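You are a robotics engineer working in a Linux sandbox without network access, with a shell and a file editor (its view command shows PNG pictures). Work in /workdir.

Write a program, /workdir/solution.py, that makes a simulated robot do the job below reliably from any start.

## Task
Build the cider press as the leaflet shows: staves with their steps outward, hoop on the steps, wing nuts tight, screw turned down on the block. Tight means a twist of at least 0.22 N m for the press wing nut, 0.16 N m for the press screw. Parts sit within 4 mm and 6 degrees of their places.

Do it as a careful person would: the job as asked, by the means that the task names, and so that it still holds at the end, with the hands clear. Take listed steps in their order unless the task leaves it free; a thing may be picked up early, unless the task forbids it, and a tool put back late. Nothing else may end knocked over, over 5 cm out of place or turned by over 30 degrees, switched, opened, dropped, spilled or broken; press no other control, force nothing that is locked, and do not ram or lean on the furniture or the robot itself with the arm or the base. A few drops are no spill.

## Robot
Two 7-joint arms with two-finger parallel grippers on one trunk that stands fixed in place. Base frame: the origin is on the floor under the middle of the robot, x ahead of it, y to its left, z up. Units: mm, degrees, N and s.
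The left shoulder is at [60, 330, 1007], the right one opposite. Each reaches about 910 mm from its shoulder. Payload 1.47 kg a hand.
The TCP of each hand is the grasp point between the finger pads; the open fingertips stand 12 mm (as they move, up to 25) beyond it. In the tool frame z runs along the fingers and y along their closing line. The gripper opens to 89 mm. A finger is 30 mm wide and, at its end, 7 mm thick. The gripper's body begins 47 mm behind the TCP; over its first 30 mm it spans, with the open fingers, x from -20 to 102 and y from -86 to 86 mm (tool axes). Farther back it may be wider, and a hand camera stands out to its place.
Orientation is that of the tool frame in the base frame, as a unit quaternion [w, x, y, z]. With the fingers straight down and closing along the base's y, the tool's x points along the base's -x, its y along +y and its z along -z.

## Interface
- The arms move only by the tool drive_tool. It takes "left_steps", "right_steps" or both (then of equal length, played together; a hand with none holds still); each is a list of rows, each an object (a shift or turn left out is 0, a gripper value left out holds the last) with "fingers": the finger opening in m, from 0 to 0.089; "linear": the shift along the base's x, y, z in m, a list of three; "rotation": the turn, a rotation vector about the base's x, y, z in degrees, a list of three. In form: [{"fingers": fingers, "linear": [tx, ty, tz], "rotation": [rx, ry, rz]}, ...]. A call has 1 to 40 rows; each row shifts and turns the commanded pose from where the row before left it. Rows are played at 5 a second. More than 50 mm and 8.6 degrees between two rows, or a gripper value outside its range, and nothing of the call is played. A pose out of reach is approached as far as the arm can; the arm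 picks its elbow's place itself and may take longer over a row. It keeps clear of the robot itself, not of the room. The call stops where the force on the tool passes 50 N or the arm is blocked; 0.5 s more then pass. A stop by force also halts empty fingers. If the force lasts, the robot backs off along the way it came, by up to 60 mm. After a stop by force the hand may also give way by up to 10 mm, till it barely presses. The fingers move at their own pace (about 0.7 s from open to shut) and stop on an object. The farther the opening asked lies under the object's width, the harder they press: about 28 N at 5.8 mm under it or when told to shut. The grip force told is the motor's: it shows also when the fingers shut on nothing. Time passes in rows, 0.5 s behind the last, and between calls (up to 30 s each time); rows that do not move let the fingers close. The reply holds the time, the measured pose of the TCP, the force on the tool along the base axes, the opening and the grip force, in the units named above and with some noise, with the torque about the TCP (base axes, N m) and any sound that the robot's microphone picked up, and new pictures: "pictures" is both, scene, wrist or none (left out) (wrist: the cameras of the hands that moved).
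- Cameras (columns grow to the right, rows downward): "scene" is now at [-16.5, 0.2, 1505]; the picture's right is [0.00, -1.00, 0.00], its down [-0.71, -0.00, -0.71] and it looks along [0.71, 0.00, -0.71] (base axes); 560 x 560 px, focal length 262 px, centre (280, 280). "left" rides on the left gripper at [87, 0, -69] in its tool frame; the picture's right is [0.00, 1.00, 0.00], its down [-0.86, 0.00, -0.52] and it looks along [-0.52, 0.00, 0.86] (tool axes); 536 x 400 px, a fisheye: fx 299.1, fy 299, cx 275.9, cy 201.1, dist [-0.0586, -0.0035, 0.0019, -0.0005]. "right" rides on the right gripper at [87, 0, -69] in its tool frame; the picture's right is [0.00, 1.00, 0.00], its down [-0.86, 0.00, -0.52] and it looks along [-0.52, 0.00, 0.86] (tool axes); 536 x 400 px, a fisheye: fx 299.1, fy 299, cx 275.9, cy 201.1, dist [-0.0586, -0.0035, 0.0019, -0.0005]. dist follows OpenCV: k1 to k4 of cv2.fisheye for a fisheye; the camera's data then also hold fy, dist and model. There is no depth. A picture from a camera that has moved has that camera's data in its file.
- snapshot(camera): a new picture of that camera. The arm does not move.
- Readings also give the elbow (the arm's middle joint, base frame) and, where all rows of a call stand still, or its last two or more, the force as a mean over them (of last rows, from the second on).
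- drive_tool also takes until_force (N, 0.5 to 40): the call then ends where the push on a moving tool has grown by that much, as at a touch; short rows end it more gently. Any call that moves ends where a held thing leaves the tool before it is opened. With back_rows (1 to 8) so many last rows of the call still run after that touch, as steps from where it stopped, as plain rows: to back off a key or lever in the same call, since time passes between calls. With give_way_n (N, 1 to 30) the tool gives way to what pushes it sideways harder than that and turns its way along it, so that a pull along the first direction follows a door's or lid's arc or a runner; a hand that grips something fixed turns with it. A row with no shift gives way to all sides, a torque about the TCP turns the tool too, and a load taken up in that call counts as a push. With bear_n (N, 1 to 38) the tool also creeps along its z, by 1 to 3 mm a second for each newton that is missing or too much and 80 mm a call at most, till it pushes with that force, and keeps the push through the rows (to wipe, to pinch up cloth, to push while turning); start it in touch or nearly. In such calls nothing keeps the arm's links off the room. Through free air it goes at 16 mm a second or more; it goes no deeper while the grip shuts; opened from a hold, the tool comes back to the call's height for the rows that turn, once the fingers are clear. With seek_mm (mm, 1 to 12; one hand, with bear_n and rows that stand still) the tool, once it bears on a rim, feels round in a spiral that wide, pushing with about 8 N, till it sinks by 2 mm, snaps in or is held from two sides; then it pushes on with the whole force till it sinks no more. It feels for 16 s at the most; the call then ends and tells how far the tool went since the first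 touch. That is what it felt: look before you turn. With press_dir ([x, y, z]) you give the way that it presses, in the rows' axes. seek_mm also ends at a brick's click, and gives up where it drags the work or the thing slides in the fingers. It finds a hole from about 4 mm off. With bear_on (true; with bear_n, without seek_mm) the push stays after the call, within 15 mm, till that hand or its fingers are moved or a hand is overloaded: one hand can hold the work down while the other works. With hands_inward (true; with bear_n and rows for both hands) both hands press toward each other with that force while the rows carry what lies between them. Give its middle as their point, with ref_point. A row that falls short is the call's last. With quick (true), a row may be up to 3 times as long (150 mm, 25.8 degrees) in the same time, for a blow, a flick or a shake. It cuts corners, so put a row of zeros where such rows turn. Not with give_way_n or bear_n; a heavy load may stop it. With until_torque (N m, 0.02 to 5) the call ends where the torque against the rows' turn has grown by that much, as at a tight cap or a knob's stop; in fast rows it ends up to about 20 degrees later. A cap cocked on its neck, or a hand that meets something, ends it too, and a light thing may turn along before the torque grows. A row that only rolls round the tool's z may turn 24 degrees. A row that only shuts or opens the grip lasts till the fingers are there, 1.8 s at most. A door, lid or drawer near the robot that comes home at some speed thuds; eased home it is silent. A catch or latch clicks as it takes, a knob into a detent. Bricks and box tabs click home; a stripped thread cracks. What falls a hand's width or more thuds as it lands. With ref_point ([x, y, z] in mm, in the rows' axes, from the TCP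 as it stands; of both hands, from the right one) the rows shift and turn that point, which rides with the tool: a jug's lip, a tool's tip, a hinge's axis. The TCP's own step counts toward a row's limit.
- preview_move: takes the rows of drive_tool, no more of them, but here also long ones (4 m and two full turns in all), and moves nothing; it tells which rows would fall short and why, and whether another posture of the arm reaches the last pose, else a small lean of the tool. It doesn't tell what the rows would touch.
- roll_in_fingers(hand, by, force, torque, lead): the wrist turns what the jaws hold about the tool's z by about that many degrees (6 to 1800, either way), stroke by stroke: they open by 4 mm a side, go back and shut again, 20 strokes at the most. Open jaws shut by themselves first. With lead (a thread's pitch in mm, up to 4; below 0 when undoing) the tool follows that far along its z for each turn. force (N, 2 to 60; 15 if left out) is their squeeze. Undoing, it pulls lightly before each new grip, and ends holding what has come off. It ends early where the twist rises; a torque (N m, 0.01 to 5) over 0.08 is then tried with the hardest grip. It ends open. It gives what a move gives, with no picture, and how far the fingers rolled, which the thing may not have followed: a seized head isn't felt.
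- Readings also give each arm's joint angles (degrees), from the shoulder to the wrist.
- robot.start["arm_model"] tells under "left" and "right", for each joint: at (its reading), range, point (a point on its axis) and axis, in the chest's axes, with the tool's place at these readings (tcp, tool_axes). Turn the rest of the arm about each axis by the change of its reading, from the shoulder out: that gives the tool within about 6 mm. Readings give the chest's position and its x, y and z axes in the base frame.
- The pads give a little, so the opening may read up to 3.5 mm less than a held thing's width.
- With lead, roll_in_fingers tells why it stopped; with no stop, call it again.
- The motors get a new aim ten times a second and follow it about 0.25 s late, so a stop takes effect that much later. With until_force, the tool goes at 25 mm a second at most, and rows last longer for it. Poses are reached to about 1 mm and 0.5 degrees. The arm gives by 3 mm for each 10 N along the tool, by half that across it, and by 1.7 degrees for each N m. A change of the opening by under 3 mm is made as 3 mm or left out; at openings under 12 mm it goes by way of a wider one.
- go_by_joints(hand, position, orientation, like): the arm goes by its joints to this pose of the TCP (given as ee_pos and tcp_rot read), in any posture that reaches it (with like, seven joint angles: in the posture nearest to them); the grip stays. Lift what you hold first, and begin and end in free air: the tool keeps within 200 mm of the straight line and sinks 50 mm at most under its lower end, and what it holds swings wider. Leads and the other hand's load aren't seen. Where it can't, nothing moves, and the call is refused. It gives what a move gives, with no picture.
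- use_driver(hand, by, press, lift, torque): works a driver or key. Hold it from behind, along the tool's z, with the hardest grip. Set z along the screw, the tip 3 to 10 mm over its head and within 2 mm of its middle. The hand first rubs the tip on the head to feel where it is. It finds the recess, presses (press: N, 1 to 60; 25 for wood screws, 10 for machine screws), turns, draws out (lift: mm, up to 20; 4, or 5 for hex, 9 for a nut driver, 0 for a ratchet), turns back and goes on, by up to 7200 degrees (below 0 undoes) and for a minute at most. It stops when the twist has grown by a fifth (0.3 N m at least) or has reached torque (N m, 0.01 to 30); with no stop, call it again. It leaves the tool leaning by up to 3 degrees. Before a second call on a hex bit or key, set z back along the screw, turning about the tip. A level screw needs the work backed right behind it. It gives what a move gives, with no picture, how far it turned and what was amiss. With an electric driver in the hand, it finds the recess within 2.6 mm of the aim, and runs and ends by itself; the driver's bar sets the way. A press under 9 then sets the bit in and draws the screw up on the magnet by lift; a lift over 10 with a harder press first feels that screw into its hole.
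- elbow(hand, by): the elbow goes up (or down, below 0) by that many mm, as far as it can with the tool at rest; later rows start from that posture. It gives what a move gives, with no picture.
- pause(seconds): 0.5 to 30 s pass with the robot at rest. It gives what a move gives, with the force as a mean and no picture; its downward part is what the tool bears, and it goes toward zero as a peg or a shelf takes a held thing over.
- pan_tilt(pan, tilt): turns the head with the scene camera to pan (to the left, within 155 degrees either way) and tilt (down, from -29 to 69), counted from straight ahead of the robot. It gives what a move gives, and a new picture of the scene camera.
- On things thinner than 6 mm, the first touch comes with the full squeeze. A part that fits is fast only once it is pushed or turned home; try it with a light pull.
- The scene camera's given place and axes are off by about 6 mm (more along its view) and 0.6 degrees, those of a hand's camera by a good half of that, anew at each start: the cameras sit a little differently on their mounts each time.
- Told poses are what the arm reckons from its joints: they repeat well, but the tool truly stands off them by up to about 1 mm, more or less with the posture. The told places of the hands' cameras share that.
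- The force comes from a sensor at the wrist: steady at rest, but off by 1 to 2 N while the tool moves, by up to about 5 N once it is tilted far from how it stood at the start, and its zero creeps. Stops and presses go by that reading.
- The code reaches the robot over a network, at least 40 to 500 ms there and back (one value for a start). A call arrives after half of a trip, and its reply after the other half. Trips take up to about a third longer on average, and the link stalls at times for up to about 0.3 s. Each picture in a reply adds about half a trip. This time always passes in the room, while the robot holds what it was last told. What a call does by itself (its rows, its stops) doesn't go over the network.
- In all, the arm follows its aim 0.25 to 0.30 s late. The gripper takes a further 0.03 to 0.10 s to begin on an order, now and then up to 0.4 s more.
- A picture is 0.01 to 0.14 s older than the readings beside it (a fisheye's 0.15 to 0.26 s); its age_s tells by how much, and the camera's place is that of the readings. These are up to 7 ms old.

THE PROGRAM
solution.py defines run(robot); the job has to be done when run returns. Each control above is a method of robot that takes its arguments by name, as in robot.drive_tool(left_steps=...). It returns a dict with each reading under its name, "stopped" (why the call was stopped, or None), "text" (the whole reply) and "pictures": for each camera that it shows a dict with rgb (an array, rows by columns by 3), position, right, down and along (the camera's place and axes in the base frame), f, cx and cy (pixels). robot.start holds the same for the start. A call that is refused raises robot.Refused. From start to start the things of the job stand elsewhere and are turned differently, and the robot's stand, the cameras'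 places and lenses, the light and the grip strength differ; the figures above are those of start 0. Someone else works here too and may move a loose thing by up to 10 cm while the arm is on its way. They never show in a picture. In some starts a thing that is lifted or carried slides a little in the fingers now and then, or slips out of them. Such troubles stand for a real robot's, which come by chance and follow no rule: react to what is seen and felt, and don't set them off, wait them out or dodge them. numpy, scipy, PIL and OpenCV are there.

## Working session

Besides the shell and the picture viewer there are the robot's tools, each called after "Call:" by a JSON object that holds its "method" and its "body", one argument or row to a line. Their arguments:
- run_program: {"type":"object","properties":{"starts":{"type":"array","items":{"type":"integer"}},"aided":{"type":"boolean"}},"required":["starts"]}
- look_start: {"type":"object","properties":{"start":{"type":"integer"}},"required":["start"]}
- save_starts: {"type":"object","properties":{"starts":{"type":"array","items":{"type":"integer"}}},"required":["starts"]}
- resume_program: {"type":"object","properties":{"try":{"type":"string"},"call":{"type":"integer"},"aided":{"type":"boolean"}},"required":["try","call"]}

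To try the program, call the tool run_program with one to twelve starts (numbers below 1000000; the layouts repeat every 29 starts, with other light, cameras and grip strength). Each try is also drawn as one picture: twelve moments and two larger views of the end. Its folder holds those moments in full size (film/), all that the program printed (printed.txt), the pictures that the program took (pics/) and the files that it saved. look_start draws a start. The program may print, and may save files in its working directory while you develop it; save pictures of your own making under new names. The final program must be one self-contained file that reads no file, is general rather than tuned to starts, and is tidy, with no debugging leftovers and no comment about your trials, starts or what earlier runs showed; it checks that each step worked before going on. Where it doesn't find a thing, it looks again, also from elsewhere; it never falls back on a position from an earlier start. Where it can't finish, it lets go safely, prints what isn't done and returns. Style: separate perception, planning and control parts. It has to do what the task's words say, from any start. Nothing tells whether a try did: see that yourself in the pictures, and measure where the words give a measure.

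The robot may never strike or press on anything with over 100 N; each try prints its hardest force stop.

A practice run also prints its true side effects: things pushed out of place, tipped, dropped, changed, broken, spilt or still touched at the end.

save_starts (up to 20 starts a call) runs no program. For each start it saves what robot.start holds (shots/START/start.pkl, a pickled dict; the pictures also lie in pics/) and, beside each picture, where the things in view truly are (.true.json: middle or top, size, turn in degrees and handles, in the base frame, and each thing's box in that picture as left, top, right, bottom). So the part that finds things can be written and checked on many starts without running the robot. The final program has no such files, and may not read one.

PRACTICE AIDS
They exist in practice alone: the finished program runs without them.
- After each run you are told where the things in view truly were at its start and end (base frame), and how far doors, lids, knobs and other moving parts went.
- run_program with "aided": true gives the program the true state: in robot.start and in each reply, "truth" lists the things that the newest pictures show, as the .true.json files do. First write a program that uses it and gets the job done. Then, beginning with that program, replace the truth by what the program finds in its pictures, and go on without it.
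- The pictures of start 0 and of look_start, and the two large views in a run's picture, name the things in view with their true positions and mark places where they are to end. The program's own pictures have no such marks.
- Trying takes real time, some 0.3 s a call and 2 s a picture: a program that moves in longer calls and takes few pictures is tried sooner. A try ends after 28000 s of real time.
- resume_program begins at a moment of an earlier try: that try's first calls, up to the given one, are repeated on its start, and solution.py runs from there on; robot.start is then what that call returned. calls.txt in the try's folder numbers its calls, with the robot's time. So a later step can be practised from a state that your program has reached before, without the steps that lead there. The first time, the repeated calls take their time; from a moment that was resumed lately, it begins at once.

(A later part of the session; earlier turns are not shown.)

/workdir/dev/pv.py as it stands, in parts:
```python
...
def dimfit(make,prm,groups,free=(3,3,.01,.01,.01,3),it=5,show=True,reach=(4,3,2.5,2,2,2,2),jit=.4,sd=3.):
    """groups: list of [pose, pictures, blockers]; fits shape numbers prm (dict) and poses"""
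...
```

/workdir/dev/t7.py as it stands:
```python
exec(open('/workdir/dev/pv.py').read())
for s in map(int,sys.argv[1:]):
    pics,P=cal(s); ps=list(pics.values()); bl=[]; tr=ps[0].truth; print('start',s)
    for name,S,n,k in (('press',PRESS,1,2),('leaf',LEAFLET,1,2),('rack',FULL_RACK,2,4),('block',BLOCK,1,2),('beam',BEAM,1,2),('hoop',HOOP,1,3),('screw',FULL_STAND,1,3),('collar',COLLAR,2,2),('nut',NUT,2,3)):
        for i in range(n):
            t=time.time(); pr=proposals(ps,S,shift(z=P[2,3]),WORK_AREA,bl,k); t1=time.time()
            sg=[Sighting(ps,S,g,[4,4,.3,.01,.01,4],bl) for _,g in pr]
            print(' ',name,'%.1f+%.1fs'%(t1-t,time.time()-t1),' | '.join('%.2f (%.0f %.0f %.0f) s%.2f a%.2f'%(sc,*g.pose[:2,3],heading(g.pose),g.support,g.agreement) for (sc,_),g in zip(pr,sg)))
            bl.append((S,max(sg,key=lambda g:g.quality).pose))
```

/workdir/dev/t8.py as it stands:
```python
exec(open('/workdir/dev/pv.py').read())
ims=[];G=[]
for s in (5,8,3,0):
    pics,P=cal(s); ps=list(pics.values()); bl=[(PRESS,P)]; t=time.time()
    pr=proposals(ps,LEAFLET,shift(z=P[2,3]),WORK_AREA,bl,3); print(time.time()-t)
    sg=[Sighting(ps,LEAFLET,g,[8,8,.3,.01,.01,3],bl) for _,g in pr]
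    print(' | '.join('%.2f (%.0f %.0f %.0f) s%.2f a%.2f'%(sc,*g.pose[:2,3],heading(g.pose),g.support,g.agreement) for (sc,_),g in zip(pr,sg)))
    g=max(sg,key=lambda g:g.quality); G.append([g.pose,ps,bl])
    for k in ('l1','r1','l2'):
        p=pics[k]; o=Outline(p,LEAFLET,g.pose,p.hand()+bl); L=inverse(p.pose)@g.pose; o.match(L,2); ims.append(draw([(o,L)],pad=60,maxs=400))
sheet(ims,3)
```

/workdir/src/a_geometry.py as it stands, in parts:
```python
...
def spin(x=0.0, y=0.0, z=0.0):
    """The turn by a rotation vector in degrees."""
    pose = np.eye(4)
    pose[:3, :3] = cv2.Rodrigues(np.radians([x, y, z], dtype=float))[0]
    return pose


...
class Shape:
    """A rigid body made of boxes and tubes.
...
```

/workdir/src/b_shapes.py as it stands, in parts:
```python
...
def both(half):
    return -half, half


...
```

View /workdir/v/a.png

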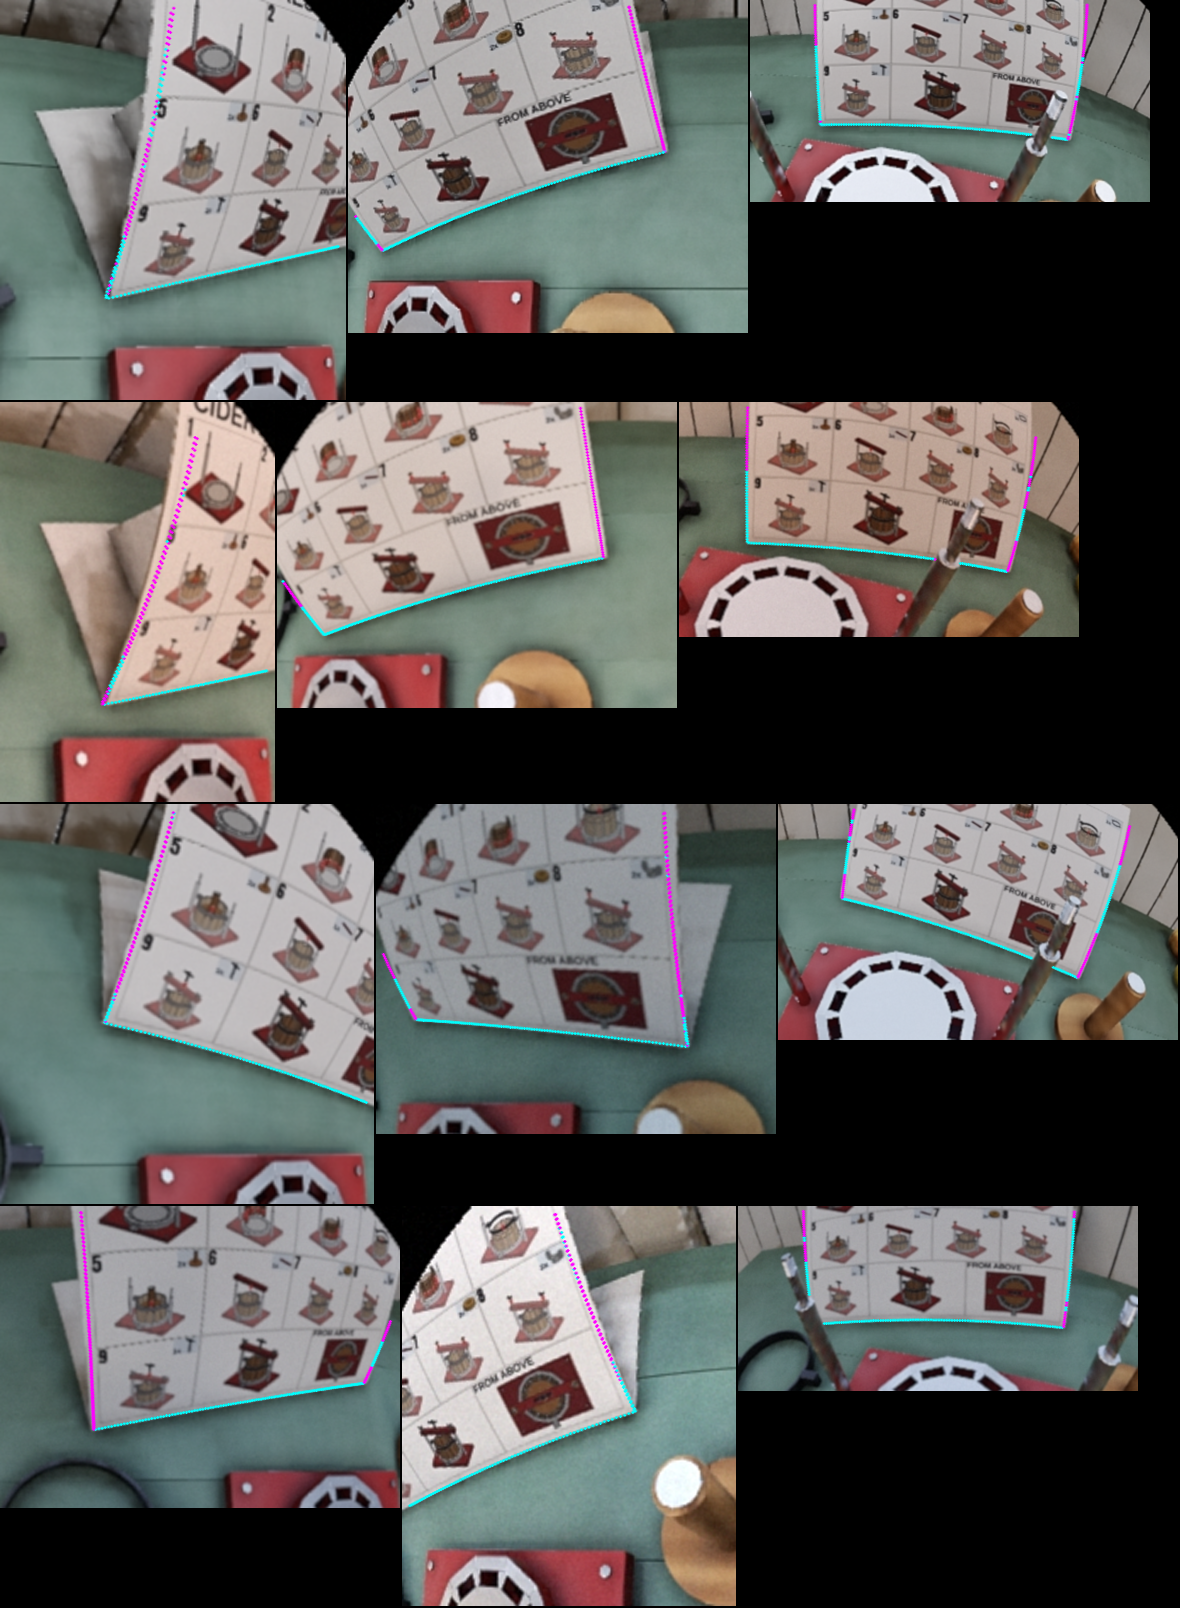

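```bash
cd /workdir && cat >> dev/t8.py <<'E'
mk=lambda w,a,h,d: Shape(Box((0,2),both(w),(0,h),'print',spin(y=a)),Box((0,d),both(w),(0,2),'print'))
dimfit(mk,dict(w=209,a=22,h=297,d=190),G,reach=(10,8,6,4,3,2,2),it=7,sd=10)
E
python3 dev/t8.py | tail -1
```

```text
w=210.20(0.04), a=28.83(0.04), h=301.01(0.40), d=191.24(0.21) support 0.94
```

```bash
cd /workdir && sed -i "s|^LEAFLET = .*|LEAFLET = Shape(Box((0, 2), both(210), (0, 301), 'print', spin(y=28.8)), Box((0, 191), both(210), (0, 2), 'print'))|" src/b_shapes.py && cat runs/*/printed.txt | grep -oiE "(stopped|STOP)[^\[]{0,200}" | sed -E 's/[0-9.]+/N/g' | sort | uniq -c | sort -rn | head -20; grep -h -iE "left the|thud|click|crack|no longer" runs/*/printed.txt | cut -c1-300 | head; sed -n 1,6p runs/014_start1/printed.txt | cut -c1-700; python3 dev/t7.py 0 2 3 4 6 7 | cut -c1-110
```

```text
     12 stopped in row N (left hand): the force on the tool changed by as much as was asked; the commanded pose now lies on the row's line, as far along as the tool got"]
     12 stopped in row N (left hand): the force on the tool changed by as much as was asked; the commanded pose now lies on the row's line, as far along as the tool got
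      4 stopped in row N (right hand): the force on the tool changed by as much as was asked; the commanded pose now lies on the row's line, as far along as the tool got"]
      4 stopped in row N (right hand): the force on the tool changed by as much as was asked; the commanded pose now lies on the row's line, as far along as the tool got
      1 stopped': None, 'text': 'left hand would fall short: row N, N (row N: the arm is stretched; short by N mm and N degrees; no clear posture reaches the last pose from here)', 'left hand would fall short'
      1 stopped': None, 'text': 'left hand would fall short: row N (row N: joint N at its end (N is at the shoulder); short by N mm and N degrees; another posture of the arm reaches the last pose)', 'left hand 
      1 stopped': None, 'text': 'every row is in reach', 'every row is in reach': ''}
      1 stopped', 'text', 'time', 'left_ee_pos', 'left_tcp_rot', 'left_contact_force', 'left_wrist_torque', 'left_grip_width', 'left_grasp_force', 'left_joint angles', 'left_elbow', 'right_ee_pos', 'right_tcp_rot', 
      1 stopped', 'text', 'taken', 'truth', 'pictures']) taken
      1 stopped in row N (right hand): the torque grew by the amount']
      1 stopped in row N (right hand): the torque grew by the amount asked; the commanded pose is now the measured one']
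      1 stopped in row N (right hand): the torque grew by the amount asked; the commanded pose is now the measured one
      1 stopped in row N (right hand): the held thing left the tool; the commanded pose is now the measured one']
      1 stopped in row N (left hand): it sank and bears again, or is held from two sides; the commanded pose is now the measured one']
      1 stopped in row N (left hand): it sank and bears again, or is held from two sides; the commanded pose is now the measured one
      1 STOP stopped in row N (left hand): the force on the tool changed by as much as was asked; the commanded pose now lies on the row's line, as far along as the tool got
64 az -103.0 F [-0.9  1.6  0.3] M [-0.1  -0.01 -0.04] axial -0.053 13.9 0.6 ['stopped in row 3 (right hand): the held thing left the tool; the commanded pose is now the measured one']
time: 3.2
left_ee_pos: [480.0, 400.2, 1099.9]
left_tcp_rot: [-0.001, 0.985, -0.001, 0.174]
left_contact_force: [-0.1, -0.3, 0.5]
left_wrist_torque: [0.05, 0.0, 0.02]
left_grip_width: 88.8
start 0
  press 0.7+1.8s 0.44 (744 10 -0) s0.83 a0.73 | 0.20 (641 15 174) s0.14 a0.33
  leaf 2.9+0.9s 0.41 (934 89 12) s0.91 a1.00 | 0.37 (915 98 5) s0.17 a0.89
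  rack 0.8+2.9s 0.81 (620 -234 -179) s0.68 a0.93 | 0.79 (620 -234 1) s0.56 a0.90 | 0.78 (612 263 -178) s0.65 a
  rack 0.8+2.9s 0.78 (612 263 -178) s0.65 a0.88 | 0.75 (612 263 2) s0.53 a0.86 | 0.66 (854 -220 118) s0.14 a0.
  block 0.7+0.4s 0.85 (861 -224 -2) s0.81 a0.95 | 0.51 (1007 -551 0) s0.26 a0.52
  beam 0.8+0.7s 0.92 (569 22 174) s0.87 a0.77 | 0.70 (567 -3 174) s0.44 a0.67
  hoop 0.6+0.9s 0.89 (781 311 -1) s0.62 a0.88 | 0.62 (781 311 88) s0.55 a0.77 | 0.62 (781 311 134) s0.52 a0.76
  screw 1.5+0.7s 0.77 (885 -395 77) s0.77 a0.85 | 0.65 (886 -394 113) s0.67 a0.82 | 0.61 (886 -394 49) s0.67 a
  collar 1.0+0.3s 0.82 (679 446 0) s0.86 a0.88 | 0.80 (594 -392 0) s0.90 a0.83
  collar 1.0+0.2s 0.80 (594 -392 0) s0.90 a0.83 | 0.29 (983 -511 -0) s0.27 a0.56
  nut 1.7+0.6s 0.71 (600 393 96) s0.66 a0.53 | 0.67 (723 -255 77) s0.65 a0.51 | 0.50 (726 -252 113) s0.38 a0.3
  nut 1.7+0.6s 0.67 (723 -255 77) s0.65 a0.51 | 0.50 (726 -252 113) s0.38 a0.38 | 0.47 (723 -255 32) s0.49 a0.
start 2
  press 0.7+1.6s 0.43 (745 9 -0) s0.74 a0.72 | 0.18 (495 0 172) s0.24 a0.45
  leaf 2.6+0.9s 0.40 (932 106 13) s0.78 a1.00 | 0.36 (891 146 -11) s0.12 a0.76
  rack 0.7+2.7s 0.77 (636 -245 174) s0.59 a0.93 | 0.76 (636 -245 -6) s0.50 a0.91 | 0.69 (589 269 175) s0.69 a0
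  rack 0.8+2.8s 0.77 (636 -245 174) s0.59 a0.93 | 0.76 (636 -245 -6) s0.50 a0.91 | 0.67 (803 -248 -80) s0.13 a
  block 0.7+0.4s 0.84 (806 -238 5) s0.70 a0.93 | 0.53 (989 -570 -0) s0.23 a0.64
  beam 0.7+0.7s 0.95 (576 -10 172) s0.81 a0.78 | 0.74 (580 15 172) s0.40 a0.63
  hoop 0.6+0.9s 0.80 (761 316 -3) s0.65 a0.88 | 0.57 (761 316 133) s0.57 a0.76 | 0.57 (761 316 88) s0.57 a0.75
  screw 1.4+0.6s 0.69 (818 -381 100) s0.71 a0.86 | 0.55 (818 -381 70) s0.56 a0.78 | 0.54 (818 -381 125) s0.58 
  collar 0.9+0.2s 0.81 (577 406 0) s0.87 a0.90 | 0.71 (557 -368 -0) s0.84 a0.86
  collar 0.9+0.2s 0.71 (557 -368 -0) s0.84 a0.86 | 0.32 (557 -368 -0) s0.86 a0.86
  nut 1.5+0.4s 0.74 (644 400 69) s0.71 a0.49 | 0.64 (518 -297 96) s0.64 a0.45 | 0.52 (645 400 114) s0.53 a0.45
  nut 1.5+0.4s 0.64 (518 -297 96) s0.64 a0.45 | 0.49 (518 -297 138) s0.46 a0.38 | 0.48 (518 -296 43) s0.51 a0.
start 3
  press 0.7+1.7s 0.43 (745 10 -0) s0.89 a0.73 | 0.18 (663 11 -1) s0.15 a0.33
  leaf 2.7+0.9s 0.40 (931 -34 -9) s0.93 a1.00 | 0.38 (929 -52 -9) s0.70 a0.98
  rack 0.7+2.7s 0.80 (643 -241 175) s0.66 a0.93 | 0.78 (643 -241 -5) s0.53 a0.90 | 0.75 (623 269 179) s0.71 a0
  rack 0.8+2.9s 0.80 (643 -241 175) s0.66 a0.93 | 0.78 (643 -241 -5) s0.53 a0.90 | 0.64 (810 -244 101) s0.10 a
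  block 0.7+0.4s 0.84 (805 -254 3) s0.76 a0.94 | 0.54 (990 -570 0) s0.20 a0.65
  beam 0.7+0.8s 0.87 (592 39 -3) s0.90 a0.77 | 0.68 (591 14 -3) s0.43 a0.66
  hoop 0.6+0.9s 0.83 (845 342 -1) s0.72 a0.83 | 0.56 (845 342 92) s0.58 a0.68 | 0.56 (845 342 118) s0.59 a0.69
  screw 1.5+0.7s 0.71 (742 -390 116) s0.79 a0.85 | 0.61 (742 -390 86) s0.62 a0.74 | 0.57 (742 -390 149) s0.60 
  collar 1.1+0.2s 0.85 (575 380 -0) s0.98 a0.87 | 0.74 (565 -355 0) s0.93 a0.88
  collar 1.0+0.2s 0.74 (565 -355 0) s0.93 a0.88 | 0.32 (565 -355 0) s0.93 a0.88
  nut 1.6+0.5s 0.77 (642 -340 97) s0.71 a0.50 | 0.69 (640 390 110) s0.75 a0.48 | 0.52 (643 -340 141) s0.52 a0.
  nut 1.6+0.5s 0.77 (642 -340 97) s0.71 a0.50 | 0.52 (643 -340 141) s0.52 a0.41 | 0.50 (643 -340 30) s0.48 a0.
start 4
  press 0.7+1.6s 0.43 (743 10 0) s0.87 a0.70 | 0.17 (488 3 13) s0.29 a0.45
  leaf 2.7+0.9s 0.39 (917 -58 -5) s0.70 a0.99 | 0.37 (918 -49 -5) s0.83 a1.00
  rack 0.7+2.9s 0.84 (633 -226 176) s0.69 a0.92 | 0.82 (633 -227 -4) s0.58 a0.91 | 0.78 (621 252 -175) s0.71 a
  rack 0.8+2.8s 0.84 (633 -226 176) s0.69 a0.92 | 0.82 (633 -227 -4) s0.58 a0.91 | 0.66 (819 -239 120) s0.15 a
  block 0.7+0.4s 0.85 (818 -244 -7) s0.74 a0.93 | 0.52 (1005 -556 -0) s0.23 a0.64
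  beam 0.7+0.7s 0.86 (568 20 13) s0.93 a0.78 | 0.69 (564 39 13) s0.48 a0.67
  hoop 0.6+0.9s 0.84 (794 297 0) s0.68 a0.86 | 0.58 (793 297 136) s0.56 a0.73 | 0.58 (793 297 88) s0.59 a0.74
  screw 1.4+0.7s 0.73 (741 -383 57) s0.75 a0.82 | 0.55 (741 -383 36) s0.62 a0.76 | 0.55 (741 -383 90) s0.61 a0
  collar 1.0+0.3s 0.85 (667 440 0) s0.82 a0.83 | 0.80 (601 -396 -0) s0.80 a0.84
  collar 1.0+0.3s 0.80 (601 -396 -0) s0.80 a0.84 | 0.31 (601 -396 -0) s0.81 a0.84
  nut 1.6+0.5s 0.70 (653 -404 89) s0.68 a0.39 | 0.57 (556 377 71) s0.74 a0.38 | 0.49 (654 -405 30) s0.52 a0.31
  nut 1.6+0.5s 0.70 (653 -404 89) s0.68 a0.39 | 0.49 (654 -405 30) s0.52 a0.31 | 0.49 (653 -405 112) s0.55 a0.
start 6
  press 0.7+1.9s 0.43 (744 9 -0) s0.62 a0.71 | 0.17 (638 9 0) s0.12 a0.30
  leaf 2.9+0.9s 0.37 (936 -75 -11) s0.73 a1.00 | 0.35 (911 -91 0) s0.12 a0.85
  rack 0.8+2.8s 0.79 (595 -244 165) s0.61 a0.93 | 0.77 (595 -244 -15) s0.52 a0.93 | 0.71 (599 246 162) s0.56 a
  rack 0.8+2.9s 0.71 (599 246 162) s0.56 a0.86 | 0.69 (599 246 -19) s0.45 a0.82 | 0.69 (785 -251 108) s0.11 a0
  block 0.7+0.4s 0.83 (781 -249 0) s0.67 a0.94 | 0.48 (989 -570 0) s0.24 a0.64
  beam 0.7+0.7s 0.82 (582 11 169) s0.63 a0.74 | 0.65 (578 -13 169) s0.29 a0.64
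  hoop 0.6+0.8s 0.72 (850 313 11) s0.58 a0.78 | 0.54 (850 313 137) s0.48 a0.66 | 0.53 (850 313 92) s0.46 a0.63
  screw 1.4+0.7s 0.66 (736 -394 84) s0.68 a0.80 | 0.54 (736 -394 111) s0.57 a0.74 | 0.51 (736 -394 58) s0.55 a
  collar 1.0+0.2s 0.82 (526 -378 -0) s0.86 a0.44 | 0.82 (533 402 0) s0.87 a0.43
  collar 0.9+0.2s 0.82 (533 402 0) s0.87 a0.43 | 0.32 (533 402 0) s0.87 a0.43
  nut 1.6+0.5s 0.76 (602 366 68) s0.68 a0.55 | 0.71 (638 -356 65) s0.61 a0.58 | 0.51 (638 -357 34) s0.46 a0.47
  nut 1.6+0.5s 0.71 (638 -356 65) s0.61 a0.58 | 0.51 (638 -357 34) s0.46 a0.47 | 0.50 (638 -357 121) s0.45 a0.
start 7
  press 0.7+1.6s 0.44 (745 10 -0) s0.82 a0.74 | 0.18 (475 36 2) s0.34 a0.51
  leaf 2.8+0.9s 0.37 (949 -16 3) s0.92 a1.00 | 0.35 (950 -26 3) s0.76 a0.99
  rack 0.8+2.9s 0.79 (603 -202 174) s0.65 a0.90 | 0.77 (603 -202 -6) s0.56 a0.86 | 0.77 (623 270 180) s0.74 a0
  rack 0.7+2.8s 0.79 (603 -202 174) s0.65 a0.90 | 0.77 (603 -202 -6) s0.56 a0.86 | 0.66 (801 -232 121) s0.12 a
  block 0.7+0.4s 0.84 (811 -242 3) s0.72 a0.93 | 0.54 (989 -569 0) s0.23 a0.62
  beam 0.8+0.7s 0.89 (557 39 2) s0.87 a0.77 | 0.70 (556 58 2) s0.48 a0.68
  hoop 0.6+0.9s 0.81 (799 317 -4) s0.72 a0.89 | 0.60 (799 317 132) s0.60 a0.77 | 0.58 (799 317 89) s0.62 a0.76
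  screw 1.5+0.7s 0.71 (717 -388 97) s0.77 a0.87 | 0.56 (717 -388 124) s0.64 a0.79 | 0.56 (717 -388 73) s0.61 a
  collar 1.0+0.2s 0.86 (568 357 -0) s0.82 a0.55 | 0.84 (668 -300 0) s0.83 a0.67
  collar 1.0+0.2s 0.86 (568 357 -0) s0.82 a0.55 | 0.30 (568 357 0) s0.84 a0.55
  nut 1.8+0.5s 0.76 (591 -354 104) s0.73 a0.45 | 0.69 (648 406 102) s0.74 a0.52 | 0.51 (648 406 150) s0.57 a0.
  nut 1.7+0.5s 0.76 (591 -354 104) s0.73 a0.45 | 0.51 (591 -354 59) s0.61 a0.44 | 0.50 (591 -354 149) s0.65 a0
```

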